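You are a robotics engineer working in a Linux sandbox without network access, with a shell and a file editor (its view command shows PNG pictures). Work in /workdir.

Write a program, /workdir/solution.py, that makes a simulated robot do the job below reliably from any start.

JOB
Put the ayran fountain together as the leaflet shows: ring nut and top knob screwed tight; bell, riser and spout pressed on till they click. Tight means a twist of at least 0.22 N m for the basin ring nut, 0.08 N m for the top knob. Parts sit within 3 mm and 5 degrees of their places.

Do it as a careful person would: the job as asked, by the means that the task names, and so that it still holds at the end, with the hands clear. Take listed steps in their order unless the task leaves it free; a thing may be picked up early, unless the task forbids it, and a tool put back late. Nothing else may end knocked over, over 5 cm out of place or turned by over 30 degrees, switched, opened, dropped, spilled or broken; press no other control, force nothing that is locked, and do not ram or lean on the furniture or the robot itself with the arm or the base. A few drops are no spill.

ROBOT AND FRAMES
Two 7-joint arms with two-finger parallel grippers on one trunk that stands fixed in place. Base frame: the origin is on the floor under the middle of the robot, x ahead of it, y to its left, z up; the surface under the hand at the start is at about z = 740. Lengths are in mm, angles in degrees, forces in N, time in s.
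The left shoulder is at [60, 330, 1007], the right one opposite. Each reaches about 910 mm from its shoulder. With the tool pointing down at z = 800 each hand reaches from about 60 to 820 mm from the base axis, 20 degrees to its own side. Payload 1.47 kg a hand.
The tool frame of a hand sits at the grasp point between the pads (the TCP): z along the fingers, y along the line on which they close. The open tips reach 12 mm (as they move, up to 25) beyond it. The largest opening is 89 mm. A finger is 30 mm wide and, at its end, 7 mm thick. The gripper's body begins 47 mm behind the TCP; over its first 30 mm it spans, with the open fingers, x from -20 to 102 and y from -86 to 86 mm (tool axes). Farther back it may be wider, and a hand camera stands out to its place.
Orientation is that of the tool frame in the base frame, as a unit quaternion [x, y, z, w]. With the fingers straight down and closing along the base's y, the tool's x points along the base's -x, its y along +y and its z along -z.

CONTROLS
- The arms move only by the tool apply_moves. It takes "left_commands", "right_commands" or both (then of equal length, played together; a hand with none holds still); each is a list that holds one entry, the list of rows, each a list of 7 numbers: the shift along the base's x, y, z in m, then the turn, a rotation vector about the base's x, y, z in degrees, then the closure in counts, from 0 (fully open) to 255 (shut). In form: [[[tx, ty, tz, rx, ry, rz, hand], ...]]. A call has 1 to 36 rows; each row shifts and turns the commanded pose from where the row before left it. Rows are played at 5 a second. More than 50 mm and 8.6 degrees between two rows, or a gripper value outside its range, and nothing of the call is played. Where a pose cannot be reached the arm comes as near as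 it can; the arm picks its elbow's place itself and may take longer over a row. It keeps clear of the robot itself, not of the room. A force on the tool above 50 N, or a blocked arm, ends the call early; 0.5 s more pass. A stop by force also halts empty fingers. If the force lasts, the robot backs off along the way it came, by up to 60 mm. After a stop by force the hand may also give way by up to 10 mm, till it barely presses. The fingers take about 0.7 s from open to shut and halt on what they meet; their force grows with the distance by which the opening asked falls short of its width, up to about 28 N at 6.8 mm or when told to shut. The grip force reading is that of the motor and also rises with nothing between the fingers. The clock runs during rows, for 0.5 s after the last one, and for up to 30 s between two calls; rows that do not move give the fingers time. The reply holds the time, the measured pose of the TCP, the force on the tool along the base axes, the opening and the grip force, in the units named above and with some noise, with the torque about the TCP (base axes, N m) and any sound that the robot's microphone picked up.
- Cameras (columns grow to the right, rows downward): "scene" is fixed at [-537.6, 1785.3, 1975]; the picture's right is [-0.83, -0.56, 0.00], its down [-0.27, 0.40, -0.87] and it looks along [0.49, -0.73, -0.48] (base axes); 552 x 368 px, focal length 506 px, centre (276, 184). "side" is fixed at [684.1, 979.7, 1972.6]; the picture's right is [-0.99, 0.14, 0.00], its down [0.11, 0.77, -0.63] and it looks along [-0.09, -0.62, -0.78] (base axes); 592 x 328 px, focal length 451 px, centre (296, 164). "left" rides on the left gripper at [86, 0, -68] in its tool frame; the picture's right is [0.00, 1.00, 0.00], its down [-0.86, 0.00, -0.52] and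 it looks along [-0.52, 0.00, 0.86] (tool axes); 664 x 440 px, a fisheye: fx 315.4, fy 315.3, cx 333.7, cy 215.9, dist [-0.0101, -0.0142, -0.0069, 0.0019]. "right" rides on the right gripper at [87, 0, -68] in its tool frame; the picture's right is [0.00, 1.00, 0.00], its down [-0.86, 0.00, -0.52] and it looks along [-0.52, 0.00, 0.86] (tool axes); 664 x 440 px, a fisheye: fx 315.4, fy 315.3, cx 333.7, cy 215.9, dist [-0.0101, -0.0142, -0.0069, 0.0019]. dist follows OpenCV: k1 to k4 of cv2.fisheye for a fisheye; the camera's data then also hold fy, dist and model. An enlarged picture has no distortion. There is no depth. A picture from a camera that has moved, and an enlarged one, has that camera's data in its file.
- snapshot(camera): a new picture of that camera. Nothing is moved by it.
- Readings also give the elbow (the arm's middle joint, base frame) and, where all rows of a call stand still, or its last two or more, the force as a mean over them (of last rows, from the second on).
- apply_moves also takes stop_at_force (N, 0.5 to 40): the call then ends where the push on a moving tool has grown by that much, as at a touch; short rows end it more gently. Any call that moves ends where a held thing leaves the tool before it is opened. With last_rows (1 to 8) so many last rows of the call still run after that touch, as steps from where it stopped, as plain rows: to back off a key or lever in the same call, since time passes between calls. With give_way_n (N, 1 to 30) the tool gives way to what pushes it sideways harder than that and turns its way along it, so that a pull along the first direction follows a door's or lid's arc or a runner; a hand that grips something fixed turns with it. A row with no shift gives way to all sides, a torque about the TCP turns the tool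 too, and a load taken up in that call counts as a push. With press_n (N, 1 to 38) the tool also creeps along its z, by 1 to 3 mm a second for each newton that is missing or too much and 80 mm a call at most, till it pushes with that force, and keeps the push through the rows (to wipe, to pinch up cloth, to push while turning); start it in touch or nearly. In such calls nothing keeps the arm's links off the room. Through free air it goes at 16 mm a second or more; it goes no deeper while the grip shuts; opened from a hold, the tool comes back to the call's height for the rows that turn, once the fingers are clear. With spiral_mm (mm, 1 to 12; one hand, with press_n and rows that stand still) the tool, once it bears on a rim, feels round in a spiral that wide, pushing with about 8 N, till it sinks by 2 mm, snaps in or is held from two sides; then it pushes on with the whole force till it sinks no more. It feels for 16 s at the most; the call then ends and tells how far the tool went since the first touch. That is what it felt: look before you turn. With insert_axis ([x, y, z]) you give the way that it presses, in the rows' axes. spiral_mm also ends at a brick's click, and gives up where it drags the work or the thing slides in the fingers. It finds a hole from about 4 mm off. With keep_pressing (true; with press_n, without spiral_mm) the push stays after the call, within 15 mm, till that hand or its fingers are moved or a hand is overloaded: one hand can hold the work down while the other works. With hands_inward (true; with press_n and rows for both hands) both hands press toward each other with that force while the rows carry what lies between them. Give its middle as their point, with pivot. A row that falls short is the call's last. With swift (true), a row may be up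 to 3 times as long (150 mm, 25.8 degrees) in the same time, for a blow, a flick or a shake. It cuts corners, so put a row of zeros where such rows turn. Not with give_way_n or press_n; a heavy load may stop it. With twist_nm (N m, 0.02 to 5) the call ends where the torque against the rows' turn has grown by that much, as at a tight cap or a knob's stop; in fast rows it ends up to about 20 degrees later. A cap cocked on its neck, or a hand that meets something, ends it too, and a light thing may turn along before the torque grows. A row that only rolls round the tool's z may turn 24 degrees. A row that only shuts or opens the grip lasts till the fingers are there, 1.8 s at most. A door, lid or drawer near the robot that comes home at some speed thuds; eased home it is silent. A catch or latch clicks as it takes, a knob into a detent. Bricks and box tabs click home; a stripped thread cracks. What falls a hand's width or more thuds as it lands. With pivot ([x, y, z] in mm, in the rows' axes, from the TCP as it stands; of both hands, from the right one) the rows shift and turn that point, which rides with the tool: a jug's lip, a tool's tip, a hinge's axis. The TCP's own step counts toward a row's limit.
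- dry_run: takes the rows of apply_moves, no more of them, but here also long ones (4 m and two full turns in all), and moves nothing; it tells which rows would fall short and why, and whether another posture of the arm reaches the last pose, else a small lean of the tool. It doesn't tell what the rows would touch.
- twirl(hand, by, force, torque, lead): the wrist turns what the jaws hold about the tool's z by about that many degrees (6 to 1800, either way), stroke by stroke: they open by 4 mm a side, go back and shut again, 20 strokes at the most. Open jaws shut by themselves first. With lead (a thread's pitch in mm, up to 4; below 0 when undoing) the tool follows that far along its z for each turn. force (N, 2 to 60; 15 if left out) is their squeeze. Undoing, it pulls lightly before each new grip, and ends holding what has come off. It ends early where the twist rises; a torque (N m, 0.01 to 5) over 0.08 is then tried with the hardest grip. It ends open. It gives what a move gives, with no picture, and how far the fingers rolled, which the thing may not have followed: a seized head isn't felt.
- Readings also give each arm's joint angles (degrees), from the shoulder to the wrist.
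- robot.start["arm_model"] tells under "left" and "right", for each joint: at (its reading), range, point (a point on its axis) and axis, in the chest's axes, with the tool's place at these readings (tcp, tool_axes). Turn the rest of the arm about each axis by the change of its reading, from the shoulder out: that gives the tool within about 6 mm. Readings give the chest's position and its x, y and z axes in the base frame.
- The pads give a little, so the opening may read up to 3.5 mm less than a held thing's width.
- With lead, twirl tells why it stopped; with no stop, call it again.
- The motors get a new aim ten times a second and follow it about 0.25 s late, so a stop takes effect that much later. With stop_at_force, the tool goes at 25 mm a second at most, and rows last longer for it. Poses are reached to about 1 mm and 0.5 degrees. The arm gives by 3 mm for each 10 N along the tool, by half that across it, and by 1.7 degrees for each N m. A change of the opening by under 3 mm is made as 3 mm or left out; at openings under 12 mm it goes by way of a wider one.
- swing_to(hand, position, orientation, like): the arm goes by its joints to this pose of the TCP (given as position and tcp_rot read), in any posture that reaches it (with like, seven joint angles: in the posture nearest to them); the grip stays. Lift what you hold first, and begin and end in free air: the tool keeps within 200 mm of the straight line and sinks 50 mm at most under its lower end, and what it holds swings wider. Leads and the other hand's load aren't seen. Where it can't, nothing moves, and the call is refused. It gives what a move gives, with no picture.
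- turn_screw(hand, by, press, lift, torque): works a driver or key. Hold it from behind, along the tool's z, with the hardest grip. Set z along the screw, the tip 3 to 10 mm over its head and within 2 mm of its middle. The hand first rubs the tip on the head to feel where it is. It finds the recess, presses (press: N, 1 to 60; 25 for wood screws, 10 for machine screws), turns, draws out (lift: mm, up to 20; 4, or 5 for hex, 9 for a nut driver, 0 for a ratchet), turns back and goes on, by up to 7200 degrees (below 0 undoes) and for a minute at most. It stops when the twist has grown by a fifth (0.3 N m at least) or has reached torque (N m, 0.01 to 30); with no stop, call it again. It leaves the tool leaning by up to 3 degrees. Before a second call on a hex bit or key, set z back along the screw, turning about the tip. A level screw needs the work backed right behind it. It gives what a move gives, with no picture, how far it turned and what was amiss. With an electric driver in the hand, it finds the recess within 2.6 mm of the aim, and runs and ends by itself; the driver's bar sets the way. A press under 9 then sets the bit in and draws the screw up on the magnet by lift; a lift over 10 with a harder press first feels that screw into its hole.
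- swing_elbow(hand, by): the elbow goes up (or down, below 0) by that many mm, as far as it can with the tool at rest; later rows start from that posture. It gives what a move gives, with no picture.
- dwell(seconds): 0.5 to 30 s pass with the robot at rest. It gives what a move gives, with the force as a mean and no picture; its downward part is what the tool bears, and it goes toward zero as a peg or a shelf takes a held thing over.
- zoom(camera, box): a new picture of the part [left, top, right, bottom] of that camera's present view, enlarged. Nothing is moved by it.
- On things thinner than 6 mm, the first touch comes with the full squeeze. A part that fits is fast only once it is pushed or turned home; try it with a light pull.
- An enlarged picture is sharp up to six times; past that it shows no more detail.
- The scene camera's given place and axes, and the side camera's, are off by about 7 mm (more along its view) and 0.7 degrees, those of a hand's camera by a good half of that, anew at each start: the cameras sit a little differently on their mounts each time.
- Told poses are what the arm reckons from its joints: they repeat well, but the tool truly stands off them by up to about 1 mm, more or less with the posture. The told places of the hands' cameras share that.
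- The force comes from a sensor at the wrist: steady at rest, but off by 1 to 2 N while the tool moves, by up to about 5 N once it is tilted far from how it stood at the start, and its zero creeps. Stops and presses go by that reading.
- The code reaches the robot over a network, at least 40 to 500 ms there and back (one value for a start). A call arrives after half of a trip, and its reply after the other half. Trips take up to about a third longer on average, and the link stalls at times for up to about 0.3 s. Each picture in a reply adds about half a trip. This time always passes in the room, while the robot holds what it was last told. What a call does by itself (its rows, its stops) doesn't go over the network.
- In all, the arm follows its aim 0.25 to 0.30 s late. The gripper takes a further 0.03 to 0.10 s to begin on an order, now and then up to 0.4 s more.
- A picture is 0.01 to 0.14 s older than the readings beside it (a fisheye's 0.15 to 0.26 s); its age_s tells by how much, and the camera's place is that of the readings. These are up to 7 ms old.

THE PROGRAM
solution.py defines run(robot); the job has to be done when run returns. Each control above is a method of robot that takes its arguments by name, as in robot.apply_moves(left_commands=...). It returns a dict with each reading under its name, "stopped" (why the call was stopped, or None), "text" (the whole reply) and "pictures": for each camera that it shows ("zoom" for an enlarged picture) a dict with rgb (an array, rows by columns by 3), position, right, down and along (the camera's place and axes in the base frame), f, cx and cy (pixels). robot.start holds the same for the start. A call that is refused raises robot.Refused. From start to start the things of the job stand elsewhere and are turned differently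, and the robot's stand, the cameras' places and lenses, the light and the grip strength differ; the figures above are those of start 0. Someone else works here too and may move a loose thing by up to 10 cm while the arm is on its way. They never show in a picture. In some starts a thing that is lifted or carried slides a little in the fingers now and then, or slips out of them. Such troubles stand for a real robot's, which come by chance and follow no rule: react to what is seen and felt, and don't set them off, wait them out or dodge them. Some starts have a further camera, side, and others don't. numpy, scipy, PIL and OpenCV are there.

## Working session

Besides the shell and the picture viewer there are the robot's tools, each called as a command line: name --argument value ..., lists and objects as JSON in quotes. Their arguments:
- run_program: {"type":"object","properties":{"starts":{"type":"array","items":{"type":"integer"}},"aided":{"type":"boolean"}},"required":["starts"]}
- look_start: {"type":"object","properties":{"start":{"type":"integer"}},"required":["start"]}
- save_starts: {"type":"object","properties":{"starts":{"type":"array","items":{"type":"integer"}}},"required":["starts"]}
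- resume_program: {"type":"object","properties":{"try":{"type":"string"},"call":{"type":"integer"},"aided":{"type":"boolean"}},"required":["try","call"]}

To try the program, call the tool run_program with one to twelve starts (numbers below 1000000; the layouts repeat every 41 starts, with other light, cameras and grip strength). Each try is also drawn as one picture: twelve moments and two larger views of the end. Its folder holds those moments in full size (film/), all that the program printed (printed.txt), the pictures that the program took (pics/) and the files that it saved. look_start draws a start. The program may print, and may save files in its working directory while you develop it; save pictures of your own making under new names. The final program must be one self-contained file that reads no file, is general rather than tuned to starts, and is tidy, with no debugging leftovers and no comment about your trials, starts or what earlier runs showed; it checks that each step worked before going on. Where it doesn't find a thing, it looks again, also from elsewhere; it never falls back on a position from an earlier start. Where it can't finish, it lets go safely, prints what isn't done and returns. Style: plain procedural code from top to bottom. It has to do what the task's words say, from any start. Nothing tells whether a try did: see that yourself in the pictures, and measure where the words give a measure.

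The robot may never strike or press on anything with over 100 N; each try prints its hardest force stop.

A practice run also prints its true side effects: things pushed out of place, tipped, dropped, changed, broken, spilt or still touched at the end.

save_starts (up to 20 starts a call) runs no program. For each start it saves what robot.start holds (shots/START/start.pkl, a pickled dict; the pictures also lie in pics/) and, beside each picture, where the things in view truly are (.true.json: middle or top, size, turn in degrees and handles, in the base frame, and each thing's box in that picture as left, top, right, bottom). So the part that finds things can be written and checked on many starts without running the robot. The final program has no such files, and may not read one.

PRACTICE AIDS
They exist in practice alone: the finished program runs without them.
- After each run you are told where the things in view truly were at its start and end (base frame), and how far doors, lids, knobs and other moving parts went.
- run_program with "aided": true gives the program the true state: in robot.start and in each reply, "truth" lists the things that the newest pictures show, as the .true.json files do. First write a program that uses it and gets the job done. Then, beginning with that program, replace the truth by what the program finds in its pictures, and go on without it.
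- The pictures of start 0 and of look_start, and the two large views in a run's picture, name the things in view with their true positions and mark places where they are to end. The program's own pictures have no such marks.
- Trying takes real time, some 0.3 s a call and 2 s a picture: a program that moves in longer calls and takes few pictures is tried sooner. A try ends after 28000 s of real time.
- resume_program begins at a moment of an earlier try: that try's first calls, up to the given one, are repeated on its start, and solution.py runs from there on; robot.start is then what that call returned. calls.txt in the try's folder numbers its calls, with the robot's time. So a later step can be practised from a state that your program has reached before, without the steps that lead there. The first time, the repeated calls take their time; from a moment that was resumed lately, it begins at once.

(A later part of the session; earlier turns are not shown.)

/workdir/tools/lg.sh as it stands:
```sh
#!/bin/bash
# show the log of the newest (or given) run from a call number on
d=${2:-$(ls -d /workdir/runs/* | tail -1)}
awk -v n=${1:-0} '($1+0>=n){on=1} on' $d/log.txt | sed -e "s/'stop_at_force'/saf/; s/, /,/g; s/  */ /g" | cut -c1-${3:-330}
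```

```bash
cd /workdir; tools/lg.sh 376 "" 1000 | sed "s/ E \[[^]]*\]//; s/\] w \(.*\) J \[[^]]*\]/] w \1/; s/{'position.*\]} //"
```

```text
376 t970 swing l [654.6,128.4,985.6] F [-0.5,-0.6,-0.4] T [0.07,-0.03,0.02] w 22.5 g 27.6 | 
 J [26.6,33.3,-12.2,68.6,7.1,79.3,-76.3] tilt [-0.49 -0.16]
377 t972 swing l [654.5,128.5,985.2] F [-1.9,0.8,0.1] T [0.13,-0.06,0.03] w 22.5 g 27.8 | 
 J [24.5,33.2,-8.9,68.4,4.9,79.4,-144.8] tilt [-0.6 0.13]
TRUE knob [654.0,129.0,972.0] yaw 123.0 tilt 0 [958.0,986.0]
TRUE spout [654.0,129.0,944.0] yaw 97.0 tilt 0 [926.0,962.0]
380 t974 apply l 1 [654.4,128.6,985.2] F [-0.5,-0.1,-0.1] T [0.02,-0.09,0.01] w 33.6 g 0.0 | 
381 t981 swing l [654.4,128.6,984.6] F [-0.4,0.0,-0.1] T [0.02,-0.09,0.01] w 33.6 g 0.0 | 
 J [25.8,33.0,-10.9,69.0,6.5,79.0,149.3] tilt [-0.6 -0.24]
382 t983 apply l 1 [654.4,128.7,984.6] F [0.1,0.1,0.1] T [0.06,-0.07,0.02] w 22.5 g 27.6 | 
383 t985 swing l [654.6,129.0,984.4] F [-0.3,-0.4,0.3] T [0.07,-0.09,0.02] w 22.5 g 28.1 | 
 J [25.3,33.1,-10.2,68.9,5.9,79.0,74.4] tilt [-0.56 -0.18]
384 t988 swing l [654.8,128.8,984.2] F [-0.1,-0.3,-0.1] T [0.07,-0.1,0.01] w 22.5 g 27.2 | 
 J [24.6,33.0,-9.0,68.8,5.1,79.0,-0.1] tilt [-0.45 0.06]
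385 t991 swing l [654.9,129.4,983.5] F [-0.8,0.5,-0.7] T [-0.05,-0.21,-0.01] w 22.5 g 27.9 | 
 J [22.8,32.8,-6.2,69.1,3.2,78.7,-73.9] tilt [-0.32 0.33]
386 t993 swing l [654.8,129.5,983.3] F [-0.6,-0.1,-0.3] T [0.05,-0.06,0.03] w 22.5 g 27.6 | 
 J [21.2,32.6,-3.7,69.3,1.8,78.4,-148.0] tilt [-0.27 0.31]
TRUE knob [655.0,129.0,970.0] yaw -178.0 tilt 0 [956.0,984.0]
TRUE spout [655.0,129.0,943.0] yaw 82.0 tilt 0 [925.0,961.0]
389 t996 apply l 1 [654.7,129.6,983.1] F [-0.7,-0.2,-0.7] T [0.05,-0.13,0.0] w 33.6 g 0.0 | 
390 t1003 swing l [654.9,129.3,982.1] F [-0.4,-0.1,-0.4] T [0.04,-0.09,0.0] w 33.6 g 0.0 | 
 J [22.8,32.7,-6.2,69.6,3.4,78.1,148.9] tilt [-0.21 0.09]
391 t1004 apply l 1 [654.9,129.2,982.1] F [-0.6,-0.1,-0.1] T [0.02,-0.11,-0.01] w 22.5 g 27.9 | 
392 t1007 swing l [654.5,129.0,982.0] F [-0.6,0.0,-0.4] T [-0.04,-0.07,0.02] w 22.5 g 28.0 | 
 J [22.6,32.6,-5.8,69.8,3.1,78.0,74.5] tilt [-0.16 0.05]
393 t1009 swing l [654.6,129.2,981.8] F [-2.2,1.6,-0.1] T [0.07,-0.07,0.01] w 22.5 g 27.8 | 
 J [21.0,32.6,-3.4,69.6,1.5,78.1,0.3] tilt [-0.16 0.49]
394 t1012 swing l [654.9,129.6,981.3] F [-0.7,0.8,-0.4] T [0.01,-0.15,0.0] w 22.5 g 27.4 | 
 J [20.0,32.3,-1.8,70.2,0.5,77.6,-74.2] tilt [0.09 0.4 ]
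395 t1014 swing l [655.1,129.5,981.1] F [-0.7,-0.2,-0.3] T [0.06,-0.03,0.02] w 22.5 g 27.2 | 
 J [17.0,32.2,2.6,70.4,-1.7,77.3,-147.9] tilt [0.09 0.24]
TRUE knob [655.0,129.0,970.0] yaw -119.0 tilt 0 [955.0,984.0]
TRUE spout [655.0,129.0,943.0] yaw 82.0 tilt 0 [925.0,961.0]
398 t1016 apply l 1 [655.1,129.5,981.2] F [-0.2,-0.4,-0.5] T [0.08,-0.06,0.01] w 33.6 g 0.0 | 
399 t1023 swing l [655.5,130.1,980.6] F [-0.4,-0.2,-0.4] T [0.05,-0.1,0.01] w 33.6 g 0.1 | 
 J [19.1,32.4,-0.7,70.2,0.2,77.5,148.7] tilt [-0.01 0.26]
400 t1025 apply l 1 [655.0,129.6,980.6] F [-0.8,-0.3,-0.1] T [0.05,-0.12,0.01] w 22.9 g 28.4 | 
401 t1032 swing l [654.8,129.5,979.8] F [-0.5,-0.4,-1.7] T [0.05,-0.13,0.02] w 22.9 g 28.2 | 
 J [16.7,32.4,2.9,70.3,-1.7,77.5,-150.3] tilt [-0.12 0.1 ]
TRUE knob [655.0,130.0,969.0] yaw -59.0 tilt 0 [955.0,983.0]
TRUE spout [655.0,130.0,943.0] yaw 82.0 tilt 0 [925.0,961.0]
404 t1035 apply l 1 [654.7,129.6,980.8] F [-0.8,-0.3,-0.4] T [0.06,-0.14,0.01] w 32.8 g 0.1 | 
405 t1042 swing l [655.0,130.1,979.5] F [-0.3,0.1,-0.1] T [0.01,-0.09,0.0] w 32.8 g 0.0 | 
 J [18.3,32.4,0.5,70.3,-0.2,77.5,149.2] tilt [-0.21 0.1 ]
406 t1044 apply l 1 [654.9,130.0,979.9] F [-0.8,-0.3,0.6] T [0.04,-0.08,0.0] w 22.9 g 27.5 | 
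407 t1051 swing l [654.8,129.6,979.2] F [-1.0,-0.2,-0.2] T [-0.02,-0.09,0.01] w 22.9 g 27.9 | 
 J [15.9,32.3,4.0,70.6,-1.9,77.3,-149.8] tilt [-0.09 -0.24]
TRUE knob [655.0,130.0,968.0] yaw 1.0 tilt 0 [954.0,982.0]
TRUE spout [655.0,129.0,943.0] yaw 82.0 tilt 0 [925.0,961.0]
== checkpoint mid_409 call 409
```

```bash
cd /workdir; ls; cat src/10_const.py src/20_geom.py src/30_motion.py
```

```text
pics
runs
shots
solution.py
src
start0
tools
"""Put the ayran fountain together as its leaflet shows.

The parts are found and measured by fitting their outlines to the pictures of the
hand cameras.  The left hand builds; the right hand fetches what the left cannot
reach and turns the parts that lie on their sides.  Lengths are in mm, angles in
degrees, forces in N, and a pose is a 4 x 4 matrix in the robot's base frame.
"""
from itertools import product
from types import SimpleNamespace

import cv2
import numpy as np
from scipy.spatial import cKDTree
from scipy.spatial.transform import Rotation

TABLE = 740.0
X, Y, Z = np.eye(3)
BUILDER, HELPER = "left", "right"
SIDE = {"left": 1, "right": -1}

# ---------------------------------------------------------------- the things
# The leaflet's origin is the middle of its lower edge; its sheet leans back along this direction.
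UP_THE_SHEET = np.array([np.sin(0.5), 0, np.cos(0.5)])

# A thing's z axis is the fountain's axis and its origin the middle of its underside.
# "profile" is its half section as (radius, height); "rods" are (from, to, radius),
# repeated "fold" times round the axis; a rod without thickness is a plain edge.
# "lobes" are the number and depth of the ribs round it, and "spins" the turns about its axis
# that a fit tries out.
# "grip" is the thickness between the pads and the stretch of the axis that they may cover.
# "seat" is the height of the underside in the finished fountain, "host" the part that takes
# it, and "entry" how far above its seat it meets that part.  A part either "clicks" home, or
# has a "thread" (its length, and the twist in N m to tighten it with), or just rests there.
# "lying" is the tilt of the axis and the height of the origin for a part on its side, and
# "share" the height up to which the helper's fingers may cover it when they hand it over.
THINGS = {
    "base": dict(
        profile=[(0, 0), (85, 0), (85, 48), (83, 50), (74, 50), (74, 59), (66, 59), (66, 50),
                 (14, 50), (14, 78.4), (12.2, 82.4), (3.5, 82.4), (3.5, 96), (0, 96)],
        colour="blue", grip=(28, 61, 78), seat=0),
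    "shaft": dict(
        profile=[(0, 82), (2.9, 82), (2.9, 95.5), (0, 95.5)],
        rods=[((2.8, -2.5, 96), (2.8, 2.5, 96), 0), ((3, -2.5, 82.5), (3, 2.5, 82.5), 0),
              ((2.8, 2.8, 83), (2.8, 2.8, 95), 0)],
        fold=4),
    "gasket": dict(
        profile=[(15.8, 0), (26, 0), (26, 9), (15.8, 9), (14.6, 7.8), (14.6, 1.2)],
        colour="red", grip=(52, 0, 9), seat=50, host="base", entry=32.4),
    "basin": dict(
        profile=[(15, 0), (79, 0), (105.3, 59.2), (101, 59.5), (80.4, 4.1), (15, 2.9)],
        colour="copper", grip=(4, 0, 60), seat=59, host="base", entry=23.4),
    "ring nut": dict(
        profile=[(15.5, 0), (20.1, 0), (20.4, 0.3), (20.4, 15.6), (20.1, 15.9), (15.5, 15.9), (14.5, 14.9), (14.5, 1)],
        lobes=(12, 0.55), spins=(0, 7.5, 15, 22.5), colour="black", grip=(42.6, 1, 15.7),
        seat=62.5, host="base", entry=20, thread=(6, 0.3)),
    "impeller": dict(
        profile=[(0, 0), (8.5, 0), (8.5, 17), (7.5, 18), (0, 18)],
        rods=[((3.4, -3.4, 18.1), (3.4, 3.4, 18.1), 0), ((19, -1.5, 8.7), (19, 1.5, 8.7), 0),
              ((9, 1.5, 8.7), (19, 1.5, 8.7), 0), ((9, -1.5, 8.7), (19, -1.5, 8.7), 0)],
        fold=4, colour="green", grip=(17, 8.7, 17), seat=82.5, host="base", entry=13.5),
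    "bell": dict(
        profile=[(22, 0), (26.5, 0), (26.5, 45), (13, 45), (13, 61), (10, 61), (8.6, 59.6),
                 (8.6, 45), (0, 45), (0, 42), (22, 42)],
        colour="grey", grip=(26, 45, 61), seat=62.5, host="impeller", entry=38, clicks=True),
    "riser": dict(
        profile=[(6.9, 0), (7.2, 0), (8.3, 1.5), (8.3, 32), (14.5, 32), (14.5, 36), (8.3, 36), (8.3, 90),
                 (7.2, 92), (6.9, 92)],
        colour="grey", grip=(16.4, 36, 72), seat=108, host="bell", entry=16, clicks=True,
        lying=(96.5, 18.2), share=29),
    "dish": dict(
        profile=[(8.9, 0), (35.7, 0), (55.5, 21.5), (53, 21.5), (34.5, 2.5), (12.5, 2.5), (12.5, 31.6),
                 (10.1, 31.6), (8.9, 30.4)],
        colour="copper", grip=(25, 9, 31), seat=144, host="riser", entry=56),
    "spout": dict(
        profile=[(9.9, 0), (14, 0), (14, 24), (12, 26), (3, 26), (3, 34.5), (2, 36), (0, 36), (0, 14),
                 (8.6, 14), (8.6, 1.3)],
        rods=[((0, 14, 21.2), (0, 24.5, 27.2), 3.9), ((0, 26, 27.8), (0, 36.3, 24.6), 3.9),
              ((0, 38.6, 21), (0, 41, 10), 3.9)],
        fold=2, spins=range(-28, 29, 7), colour="brass", grip=(28, 0, 26), seat=186, host="riser", entry=14, clicks=True,
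        lying=(90, 14), share=10),
    "knob": dict(
        profile=[(4.3, 0), (10.1, 0), (10.6, 0.5), (10.6, 11.5), (10.5, 16), (7, 21), (3, 24.1), (2, 28), (0, 28),
                 (0, 10), (3.3, 10), (3.3, 1)],
        lobes=(10, 0.4), spins=(0, 9, 18, 27), colour="brass", grip=(22.8, 0, 12),
        seat=212, host="spout", entry=10, thread=(6, 0.12), lying=(90, 11.3), share=5),
    "stand": dict(
        profile=[(0, 3), (14, 3), (14, 21), (10.2, 21), (9.2, 20), (9.2, 4), (0, 4)],
        rods=[((35, -35, 3), (35, 0, 3), 0), ((35, 0, 3), (35, 35, 3), 0)],
        fold=4, colour="grey"),
    "leaflet": dict(
        profile=[],
        rods=[(w * UP_THE_SHEET - 210 * Y, w * UP_THE_SHEET + 210 * Y, 0) for w in (0, 7, 95)]
        + [(y * Y, y * Y + 150 * UP_THE_SHEET, 0) for y in (-210, -201, -100.5, 0, 100.5, 201, 210)]),
}
ORDER = ["gasket", "basin", "ring nut", "impeller", "bell", "riser", "dish", "spout", "knob"]
SEARCH_ORDER = ["leaflet", "base", "basin", "dish", "gasket", "impeller", "spout", "knob", "ring nut", "stand",
                "bell", "riser"]
LOOKOUTS = [(HELPER, 570, -80), (HELPER, 570, -330), (BUILDER, 570, 80), (BUILDER, 570, 330),
            (BUILDER, 440, 200), (BUILDER, 640, 220), (HELPER, 440, -200), (HELPER, 640, -220)]
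FAIR, SURE = 0.3, 0.55
HUES = {"red": 2, "copper": 18, "brass": 41, "green": 133, "blue": 219}

# Straight stretches of the open fingers' outline as the hand's own camera sees it (tool frame).
FINGER_EDGES = [((9.2, 44.6, 11.38), (-9.5, 44.6, 11.38)), ((-15.2, 44.6, 4.9), (-15.2, 44.6, -23.7)),
                ((13, 51.5, 12.2), (13, 48, 12.2)), ((15, 51.8, 7.7), (15, 51.8, -4.7)),
                ((8, 58, -2.4), (8, 58, -22.5)), ((7, 65.78, -34.8), (7, 71.81, -40.99))]
OPEN = 88.8

job = SimpleNamespace()


class Trouble(Exception):
    """A step did not go as planned."""


# ------------------------------------------------------------------ geometry
def unit(v):
    return v / np.linalg.norm(v, axis=-1, keepdims=True)


def dot(a, b):
    return (a * b).sum(-1, keepdims=True)


def pose(position=(0, 0, 0), axes=np.eye(3)):
    result = np.eye(4)
    result[:3, :3], result[:3, 3] = axes, position
    return result


def turn(axis, degrees):
    return pose(axes=Rotation.from_rotvec(np.multiply(axis, degrees), degrees=True).as_matrix())


def aimed(position, z, x):
    """The pose with this z axis and its x axis as near to x as can be."""
    z = unit(np.asarray(z, float))
    x = unit(x - z * (x @ z))
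    return pose(position, np.c_[x, np.cross(z, x), z])


def inverse(frame):
    return pose(-frame[:3, 3] @ frame[:3, :3], frame[:3, :3].T)


def carry(frame, points):
    """Points given in a frame (or in each of a stack of frames), in the frame's parent."""
    return np.asarray(points) @ np.swapaxes(frame[..., :3, :3], -1, -2) + (
        frame[:3, 3] if frame.ndim == 2 else frame[:, None, :3, 3])


def shifted(frame, shift):
    return pose(shift) @ frame


def apart(a, b):
    return np.linalg.norm(a[:3, 3] - b[:3, 3])


def turn_between(a, b):
    """The rotation vector that takes pose a's axes to pose b's."""
    return Rotation.from_matrix(b[:3, :3] @ a[:3, :3].T).as_rotvec(degrees=True)


def angle(a, b):
    return np.degrees(np.arccos(np.clip(dot(a, b)[..., 0], -1, 1)))


def heading(v):
    return np.degrees(np.arctan2(v[1], v[0]))


def height(name):
    return max((z for _, z in THINGS[name]["profile"]), default=0)


def middle(name, frame):
    return carry(frame, Z * height(name) / 2)


def rods_of(name):
    fold = THINGS[name].get("fold", 1)
    return [(carry(turn(Z, 360 * k / fold), a), carry(turn(Z, 360 * k / fold), b), radius)
            for k in range(fold) for a, b, radius in THINGS[name].get("rods", [])]


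def resting(name, spot, yaw, lying):
    """The pose of a thing that stands or lies on the spot with its middle over it."""
    tilt, rise = THINGS[name]["lying"] if lying else (0, 0)
    frame = turn(Z, yaw) @ turn(Y, tilt)
    return shifted(frame, [*(spot[:2] - middle(name, frame)[:2]), spot[2] + rise])


def lies(frame):
    return abs(frame[2, 2]) < 0.5


# ------------------------------------------------------------------ the arms
def call(control, **arguments):
    reply = getattr(job.robot, control)(**arguments)
    if "left_position" in reply:
        job.reading = reply
    return reply


def tool(hand):
    return pose(job.reading[hand + "_position"], Rotation.from_quat(job.reading[hand + "_tcp_rot"]).as_matrix())


def width(hand):
    return job.reading[hand + "_gripper_width"]


def tip(opening):
    """How far the finger tips reach beyond the TCP."""
    return np.sqrt(50 ** 2 - (opening / 2 - 11) ** 2) - 25


def hand_boxes(opening):
    """The hand as boxes (low corner, high corner) in its tool frame."""
    inner, end = opening / 2, tip(opening)
    knuckle = 53 + 0.37 * opening
    finger = [((-15, inner, end - 42), (15, inner + 7.5, end)), ((-8, inner, end - 45), (8, inner + 14, end - 11)),
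              ((-14, inner, end - 62), (14, inner + 22, end - 39)), ((-8, inner, end - 95), (8, knuckle, end - 56))]
    mirrored = [((a[0], -b[1], a[2]), (b[0], -a[1], b[2])) for a, b in finger]
    body = [((-24, -51, -90), (24, 51, -47)), ((-38, -51, -185), (38, 51, -90)), ((-48, -51, -260), (48, 51, -185)),
            ((-56, -20, -120), (-30, 20, -83)), ((40, -14, -100), (106, 14, -66))]
    return np.array(finger + mirrored + body, float)


def posture(hand, positions, along):
    """The elbow-up arm that has its TCP at these positions and its tool along these directions.

    Returns the wrist, its distance from the shoulder, the forearm's direction, and the
    direction across the tool from which the last joint counts its roll.
    """
    flange = positions - 247 * along - job.shoulder[hand]
    forearm = unit(flange * (1, 1, 0))
    for _ in range(4):
        outward = unit(forearm - along * dot(forearm, along))
        wrist = flange - 76 * outward
        stretch = np.linalg.norm(wrist, axis=-1, keepdims=True)
        dip = np.arccos(np.clip((stretch ** 2 + 351.2 ** 2 - 297.7 ** 2) / (2 * stretch * 351.2), -1, 1)) + 0.222
        line = wrist / stretch
        forearm = line * np.cos(dip) - unit(Z - line * line[..., 2:]) * np.sin(dip)
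    return wrist + job.shoulder[hand], stretch[..., 0], forearm, outward


def roll_of(hand, frames):
    outward = posture(hand, frames[..., :3, 3], frames[..., :3, 2])[3]
    return np.degrees(np.arctan2(dot(outward, frames[..., :3, 1]), dot(outward, frames[..., :3, 0])))[..., 0]


def strain(hand, frames):
    """How near the poses bring the arm to its limits; it cannot be relied on from 1 up."""
    _, stretch, forearm, _ = posture(hand, frames[..., :3, 3], frames[..., :3, 2])
    bend = angle(forearm, frames[..., :3, 2])
    nearness = [(stretch - 590) / 50, (260 - stretch) / 50, (40 - bend) / 20, (bend - 105) / 20,
                (np.abs(roll_of(hand, frames)) - 105) / 40]
    return np.clip(np.max(nearness, axis=0), 0, None)


def rolled(hand, position, along, roll):
    """The tool pose with the last joint at about this roll; at 0 the camera is on the far side."""
    return aimed(position, along, posture(hand, position, along)[3]) @ turn(Z, -roll)


def glide(hand, start, goal, first_roll):
    """Poses along a straight line, turning the way that the last joint allows."""
    last_roll = roll_of(hand, goal)
    span = max(np.linalg.norm(goal[:3, 3] - start[:3, 3]) / 28,
               (abs(last_roll - first_roll) + angle(start[:3, 2], goal[:3, 2])) / 5)
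    parts = np.linspace(0, 1, int(span) + 3)[1:]
    parts = 0.5 * parts + 0.25 * (1 - np.cos(np.pi * parts))
    blends = [start + t * (goal - start) for t in parts]
    return [rolled(hand, blend[:3, 3], unit(blend[:3, 2]), first_roll + t * (last_roll - first_roll))
            for t, blend in zip(parts, blends)]


def present_roll(hand):
    joint = job.reading[hand + "_joint angles"][6] * SIDE[hand]
    roll = roll_of(hand, tool(hand))
    return roll + 360 * round((joint - roll) / 360)


def elbow_up_joints(hand):
    """Roughly the joint angles that hold the tool where it is with the elbow on top."""
    frame, joints = tool(hand), job.reading[hand + "_joint angles"]
    wrist, _, forearm, _ = posture(hand, frame[:3, 3], frame[:3, 2])
    ahead = unit((wrist - job.shoulder[hand]) * (1, 1, 0))
    aside, elbow = np.cross(Z, ahead), wrist - 351.2 * forearm - job.shoulder[hand]
    lean = heading((elbow[2], elbow @ ahead)) - 5
    twist = heading((frame[:3, 2] @ np.cross(aside, forearm), frame[:3, 2] @ aside))
    angles = (-SIDE[hand] * heading(ahead), lean, 0, joints[3], -SIDE[hand] * twist, joints[5],
              SIDE[hand] * roll_of(hand, frame))
    return [float(a) for a in angles]


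def rows_through(hand, frames, longest=40):
    rows = []
    for a, b in zip([tool(hand), *frames], frames):
        shift, rotation = b[:3, 3] - a[:3, 3], turn_between(a, b)
        count = int(max(np.linalg.norm(shift) / longest, np.linalg.norm(rotation) / 8.4)) + 1
        rows += [[*(shift / 1000 / count), *(rotation / count)]] * count
    return rows


def play(hand, rows, rest=0, **options):
    """Play rows of shift and turn, then rest for some rows; returns the last reply."""
    rows = [[*map(float, row), job.closure[hand]] for row in rows + [[0] * 6] * rest]
    for first in range(0, len(rows), 36):
        reply = call("apply_moves", **{hand + "_commands": [rows[first:first + 36]]}, **options)
        if reply["stopped"]:
            break
    return reply


def line(hand, goal, step=20, rest=1, **options):
    return play(hand, rows_through(hand, [goal], step), rest, **options)


def settle(hand, goal, tolerance=0.45):
    """Work the last bit of error out of the tool's pose; the joints stick a little."""
    for _ in range(5):
        error = np.r_[goal[:3, 3] - tool(hand)[:3, 3], turn_between(tool(hand), goal)]
        if np.linalg.norm(error * (1, 1, 0.5, 0.6, 0.6, 0.2)) < tolerance:
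            return
        play(hand, [list(0.7 * error * (1e-3, 1e-3, 1e-3, 1, 1, 1))], 2)


def set_opening(hand, opening):
    job.closure[hand] = int(np.clip(round((OPEN - opening) / 0.349), 0, 255))
    play(hand, [], 1)
    return width(hand)
```

```bash
cd /workdir; cat src/80_build.py; cat tools/dev.py tools/b.sh
```

```text
# ------------------------------------------------------------------ building
def look_at_host(name):
    """Measure the part that takes the held one, and with it where the fountain stands."""
    host = THINGS[name]["host"]
    near_top = np.linalg.norm(cloud(host) - Z * height(host), axis=1) < (200 if name in ("gasket", "basin") else 50)
    view = picture_of(BUILDER, carry(job.at[host], cloud(host)[near_top]), 10,
                      [(name, load_pose(BUILDER))] + all_but(host))
    score, found = locate(view, model_of(host), [job.at[host]], np.eye(3), 7, (2, 2, 0.5, 0, 0, 2), 0.7)
    if score < FAIR:
        raise Trouble("the %s is not where it was" % host)
    move_fountain(found[:3, 3])


def look_at_shaft():
    """Measure how the square shaft is turned, and with it the base."""
    base = job.at["base"]
    park(HELPER)
    travel(BUILDER, rolled(BUILDER, base[:3, 3] + 150 * Z, -Z, 0))
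    view = picture_of(BUILDER, carry(base, [82 * Z, 96 * Z]), 12)
    guesses = [base @ turn(Z, yaw) for yaw in range(-45, 45, 5)]
    score, found = locate(view, dict(model_of("shaft"), profile=[]), guesses, np.eye(3), 3, (1, 1, 0.3, 0, 0, 3), 0.3)
    if score < FAIR:
        raise Trouble("the shaft cannot be made out")
    job.at["base"] = pose(base[:3, 3], found[:3, :3])


def seating_turn(name):
    """The turn about the fountain's axis at which the arm can best set the part in its place."""
    hold, points = job.held[BUILDER].hold, surroundings(job.at, job.built)
    options = []
    for yaw in range(90 * (name == "spout"), 360, 360 // THINGS[name].get("fold", 24)):
        low = seat(name, job.at["base"]) @ turn(Z, yaw) @ inverse(hold)
        high = shifted(low, Z * (THINGS[name]["entry"] + 30))
        cost = (25 * max(strain(BUILDER, low), strain(BUILDER, high)) ** 2 + 0.03 * abs(roll_of(BUILDER, low))
                + 3 * max(0, 20 - room(BUILDER, low, width(BUILDER), points)))
        options.append((-cost, turn(Z, yaw)))
    return best_of(options)[1]


def line_up(name):
    """Bring the held part over its place till it nearly meets the fountain; returns that place."""
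    spin, entry = seating_turn(name), THINGS[name]["entry"]
    aside = {"basin": 140, "dish": 50}.get(name, 25)
    hover = shifted(seat(name, job.at["base"]) @ spin, Z * (entry + 38)) @ inverse(job.held[BUILDER].hold)
    travel(BUILDER, raised(BUILDER, shifted(hover, -aside * hover[:3, 0]), 0))
    if not look_in_hand(BUILDER):
        raise Trouble("the %s does not sit in the fingers as it should" % name)
    look_at_host(name)
    place = seat(name, job.at["base"]) @ spin
    goal = place @ inverse(job.held[BUILDER].hold)
    line(BUILDER, shifted(goal, Z * (entry + 25)), step=12)
    line(BUILDER, shifted(goal, Z * (entry + 4)), step=5, rest=2, stop_at_force=5)
    settle(BUILDER, shifted(goal, Z * (entry + 4)))
    check_load(BUILDER)
    return place


def above(place):
    """How far the held part is above its place."""
    return load_pose(BUILDER)[2, 3] - place[2, 3]


def lower(name, place):
    """Lower the held part till it bears on something; tells whether it went on as far as it should."""
    depth = above(place) + 2
    count = int(depth / 3) + 1
    play(BUILDER, [[0, 0, -depth / count / 1000, 0, 0, 0]] * count, 2, stop_at_force=9 if name == "basin" else 6)
    return above(place) < THINGS[name].get("thread", (2,))[0] + 2


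def set_on(name):
    """Set the held part on the fountain, feeling for the way in where it catches; returns its place."""
    for feeling in [dict(give_way_n=1.5), dict(spiral_mm=3)] * 2:
        place = line_up(name)
        if lower(name, place):
            return place
        play(BUILDER, [], 8, press_n=8, insert_axis=[0, 0, -1], **feeling)
        if lower(name, place):
            return place
        lift(BUILDER, THINGS[name]["entry"] + 20 - above(place))
    raise Trouble("the %s does not go on" % name)


def press_home():
    """Press harder and harder till the part clicks; if it stays silent, try it with a light pull."""
    for force in (18, 24, 30, 36):
        if "snap" in play(BUILDER, [], 8, press_n=force, give_way_n=1.5, insert_axis=[0, 0, -1])["text"]:
            return True
    play(BUILDER, [], 4)
    return line(BUILDER, shifted(tool(BUILDER), 6 * Z), step=1.5, stop_at_force=5)[BUILDER + "_wrist_force"][2] < -3


def screw_tight(name, place):
    """Screw the part down; fingers in which it has slid first take a new grip round the thread."""
    thickness, low, _ = THINGS[name]["grip"]
    length, twist = THINGS[name]["thread"]
    grip = aimed(carry(place, Z * (length + low + 2.2 + tip(thickness))), -Z, tool(BUILDER)[:3, 0])
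    if apart(tool(BUILDER), grip) > 1.5 or angle(tool(BUILDER)[:3, 2], -Z) > 1.5:
        set_opening(BUILDER, thickness + 8)
        line(BUILDER, grip, step=3, rest=2)
        settle(BUILDER, grip)
    for _ in range(6):
        if "torque asked for" in call("twirl", hand=BUILDER, by=1800, force=20, torque=twist, lead=1)["text"]:
            return True
    return False


def check_seat(name, place):
    """Look at the part that was just let go; it has to sit level and all the way down."""
    view = picture_of(BUILDER, carry(place, cloud(name)), 10, all_but(name))
    guesses = [shifted(place, z * Z) for z in np.arange(-1, THINGS[name]["entry"] + 5)]
    score, found = locate(view, model_of(name), guesses, np.eye(3), 0, (0.3, 0.3, 2, 1.5, 1.5, 3), 0.25)
    if score < FAIR or apart(found, place) > 2.8 or angle(found[:3, 2], Z) > 4.5:
        raise Trouble("the %s does not sit in its place" % name)


def mount(name):
    if name not in job.at:
        raise Trouble("the %s is nowhere to be seen" % name)
    if name == "impeller":
        look_at_shaft()
    fetch(name)
    place = set_on(name)
    fast = press_home() if "clicks" in THINGS[name] else screw_tight(name, place) if "thread" in THINGS[name] else True
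    let_go(BUILDER, place)
    check_seat(name, place)
    if not fast:
        raise Trouble("the %s is not fast" % name)
    job.built.append(name)


def lay_out():
    """Bring the base and the parts to where the builder can work with them."""
    job.site = choose_site()
    for name in ORDER:
        if name in job.at and name not in job.built:
            make_handy(name)
    if apart(job.site, job.at["base"]) > 1:
        slide_base()
    if "basin" not in job.built:
        look_for_label()


def free_hands():
    """Put down whatever is held and take both hands, open, out of the way."""
    for hand in (BUILDER, HELPER):
        if hand in job.held:
            set_down(hand)
        park(hand)
        set_opening(hand, OPEN)


def build():
    free_hands()
    survey()
    lay_out()
    for name in ORDER[len(job.built) - 1:]:
        mount(name)


def persist(work, tries):
    """Do the work, beginning anew from how things then stand whenever a step goes wrong."""
    for _ in range(tries):
        try:
            return work()
        except (Trouble, job.robot.Refused) as trouble:
            print("Starting over:", trouble)


def run(robot):
    begin(robot)
    for hand in (BUILDER, HELPER):
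        calibrate(hand)
    persist(build, 10)
    persist(free_hands, 4)
    missing = [name for name in ORDER if name not in job.built]
    print("Not mounted: " + ", ".join(missing) if missing else "The fountain is put together.")


# ---- dev harness
import pickle, os, sys, time
NAMES={"base":"fountain base","gasket":"basin gasket","basin":"copper basin","ring nut":"basin ring nut","impeller":"pump impeller","bell":"pump bell","riser":"riser tube","dish":"foam dish","spout":"twin spout","knob":"top knob","stand":"tube stand","leaflet":"leaflet"}
DEV=SimpleNamespace(n=0,truth={},pic=0,log=None,verbose=True,keep=False)
def log(*a):
    if DEV.log is None: DEV.log=open('log.txt','w')
    print(*a,file=DEV.log,flush=True)
def eat(r):
    tr=r.get('truth')
    if isinstance(tr,dict): tr=tr.get('things',tr)
    for t in tr or []: DEV.truth[t['name']]=t
_call=call
def call(control,**a):
    r=_call(control,**a); DEV.n+=1; eat(r)
    if control not in('zoom','snapshot'):
        h=a.get('hand') or ('left' if 'left_commands' in a else 'right')
        opts={k:v for k,v in a.items() if not k.endswith('commands') and k!='hand'}
        extra=[l for l in r['text'].split('\n') if not l.startswith(('left_','right_','chest','time','left joints allow','right joints allow')) and l.strip()]
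        if h+'_position' in r:
            log(DEV.n,'t%.0f'%r['time'],control[:5],h[0],opts or '',len(a[h+'_commands'][0]) if control=='apply_moves' else '',r[h+'_position'],'F',r[h+'_wrist_force'],'T',r[h+'_ft_torque'],'w',r[h+'_gripper_width'],'g',r[h+'_finger_force'],'J',[round(x) for x in r[h+'_joint angles']],'E',[round(x) for x in r[h+'_elbow']],'|',' / '.join(extra).replace('the force on the tool changed by as much as was asked','TOUCH').replace("; the commanded pose now lies on the row's line, as far along as the tool got",'').replace('; the commanded pose is now the measured one',''))
        else: log(DEV.n,control,r['text'])
    return r
def overlay(view,model,frame,tag):
    im=view['rgb'].copy()
    try:
        p,_=outline(view,model,frame)
        for u,v in project(view,p): cv2.circle(im,(int(u*16),int(v*16)),20,(0,255,255),-1,cv2.LINE_AA,4)
    except Exception as e: log('overlay',e)
    cv2.putText(im,tag,(5,650),0,.7,(255,0,255),2)
    cv2.imwrite('o_%03d_%d.jpg'%(DEV.n,DEV.pic),im[...,::-1]); DEV.pic+=1
_locate=locate
def locate(view,model,guesses,*a,**k):
    s,f=_locate(view,model,guesses,*a,**k)
    name=[n for n,m in job.models.items() if m['solid'] is model['solid']]; who=sys._getframe(1).f_code.co_name
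    if DEV.verbose and f is not None and (who!='scan' or sys._getframe(2).f_code.co_name=='find' and a[-1]<2):
        g=guesses[0] if who=='look_in_hand' else guesses[len(guesses)//2]
        ax=tool(sys._getframe(1).f_locals['hand'])[:3,:3] if who=='look_in_hand' else np.eye(3)
        log(DEV.n,'FIT',who,name,'%.2f'%s,'at',f[:3,3].round(1),'moved',((f[:3,3]-g[:3,3])@ax).round(1),(turn_between(g,f)@ax).round(1))
        pickle.dump(dict(view={k:v for k,v in view.items() if k not in('smooth','fields','rgb')},png=cv2.imencode('.png',view['rgb'])[1],name=name,who=who,found=f,guess=g,score=s),open('v_%03d_%d.pkl'%(DEV.n,DEV.pic),'wb')) if DEV.keep else 0
        overlay(view,model,f,'%d %s %s %.2f'%(DEV.n,who,name,s))
    return s,f
def checkpoint(tag):
    log('== checkpoint',tag,'call',DEV.n)
    pickle.dump(({k:v for k,v in job.__dict__.items() if k!='robot'},DEV.n,DEV.truth),open('cp_%s.pkl'%tag.replace(' ','_'),'wb'))
def restore(robot,path):
    import glob; path=glob.glob('/workdir/runs/'+path)[0]
    d,DEV.n,DEV.truth=pickle.load(open(path,'rb')); job.__dict__.update(d); job.robot=robot; job.models={}; job.clouds={}
    log('restored',path,DEV.n,job.reading['time'],robot.start.get('time'))
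def seed_truth(robot,riser_heading):
    eat(robot.start)
    for n,tn in NAMES.items():
        if tn not in DEV.truth: continue
        t=DEV.truth[tn]; c=np.array(t['centre'],float)
        if n=='leaflet':
            F=pose([*c[:2],TABLE])@turn(Z,t['yaw']+90); job.at[n]=F@pose(-94*X); continue
        yaw={'spout':t['yaw']-90,'riser':riser_heading}.get(n,t['yaw'])
        job.at[n]=resting(n,np.r_[c[:2],TABLE],yaw,t['tilt']>45)
def true_of(n):
    eat(job.robot.snapshot(camera='scene')); DEV.n+=1
    t=DEV.truth[NAMES[n]]; log('TRUE',n,t['centre'],'yaw',t['yaw'],'tilt',t['tilt'],t['foot_top_z'])
def compare():
    for n,F in job.at.items():
        t=DEV.truth.get(NAMES[n])
        if t and n!='leaflet':
            log('CMP',n,'err',(middle(n,F)-t['centre']).round(1),'lies' if lies(F) else '','yaw %.0f'%heading(F[:3,2] if lies(F) else F[:3,0]),'true',t['yaw'])
        else: log('CMP',n,F[:3,3].round(0),'yaw %.1f'%heading(F[:3,0]), t and (t['centre'],t['yaw']))
def _wrap(fname):
    f=globals()[fname]
    def g(*a,**k):
        log('>>',fname,*[x for x in a if isinstance(x,(str,bool))],'call',DEV.n)
        if fname in('mount','survey','lay_out'): checkpoint(fname+'_'+''.join(x for x in a if isinstance(x,str))+'_%d'%DEV.n)
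        try: r=f(*a,**k)
        except Exception as e:
            if not getattr(e,'seen',0): e.seen=1; log('!!',fname,type(e).__name__,e)
            raise
        if fname=='survey': compare()
        if fname=='lay_out': log('SITE',job.site[:3,3].round(0),'yaw %.0f'%heading(job.at['base'][:3,0]))
        if fname=='look_at_shaft': log('SHAFT yaw %.1f'%heading(job.at['base'][:3,0]))
        if fname=='lower': log('ABOVE %.1f'%above(a[1]))
        return r
    globals()[fname]=g
for _n in 'survey lay_out mount relocate slide_base hand_over set_down pick free_hands look_at_shaft look_for_label lower set_on check_seat'.split(): _wrap(_n)
DEV.keep=True
#!/bin/bash
# build solution.py from the modules; with + the dev harness and stdin are appended
cd /workdir; cat src/[1-9]*.py > solution.py
if [ "$1" = "+" ]; then cat tools/dev.py - >> solution.py; fi
python3 -c "import ast;ast.parse(open('/workdir/solution.py').read())"
```

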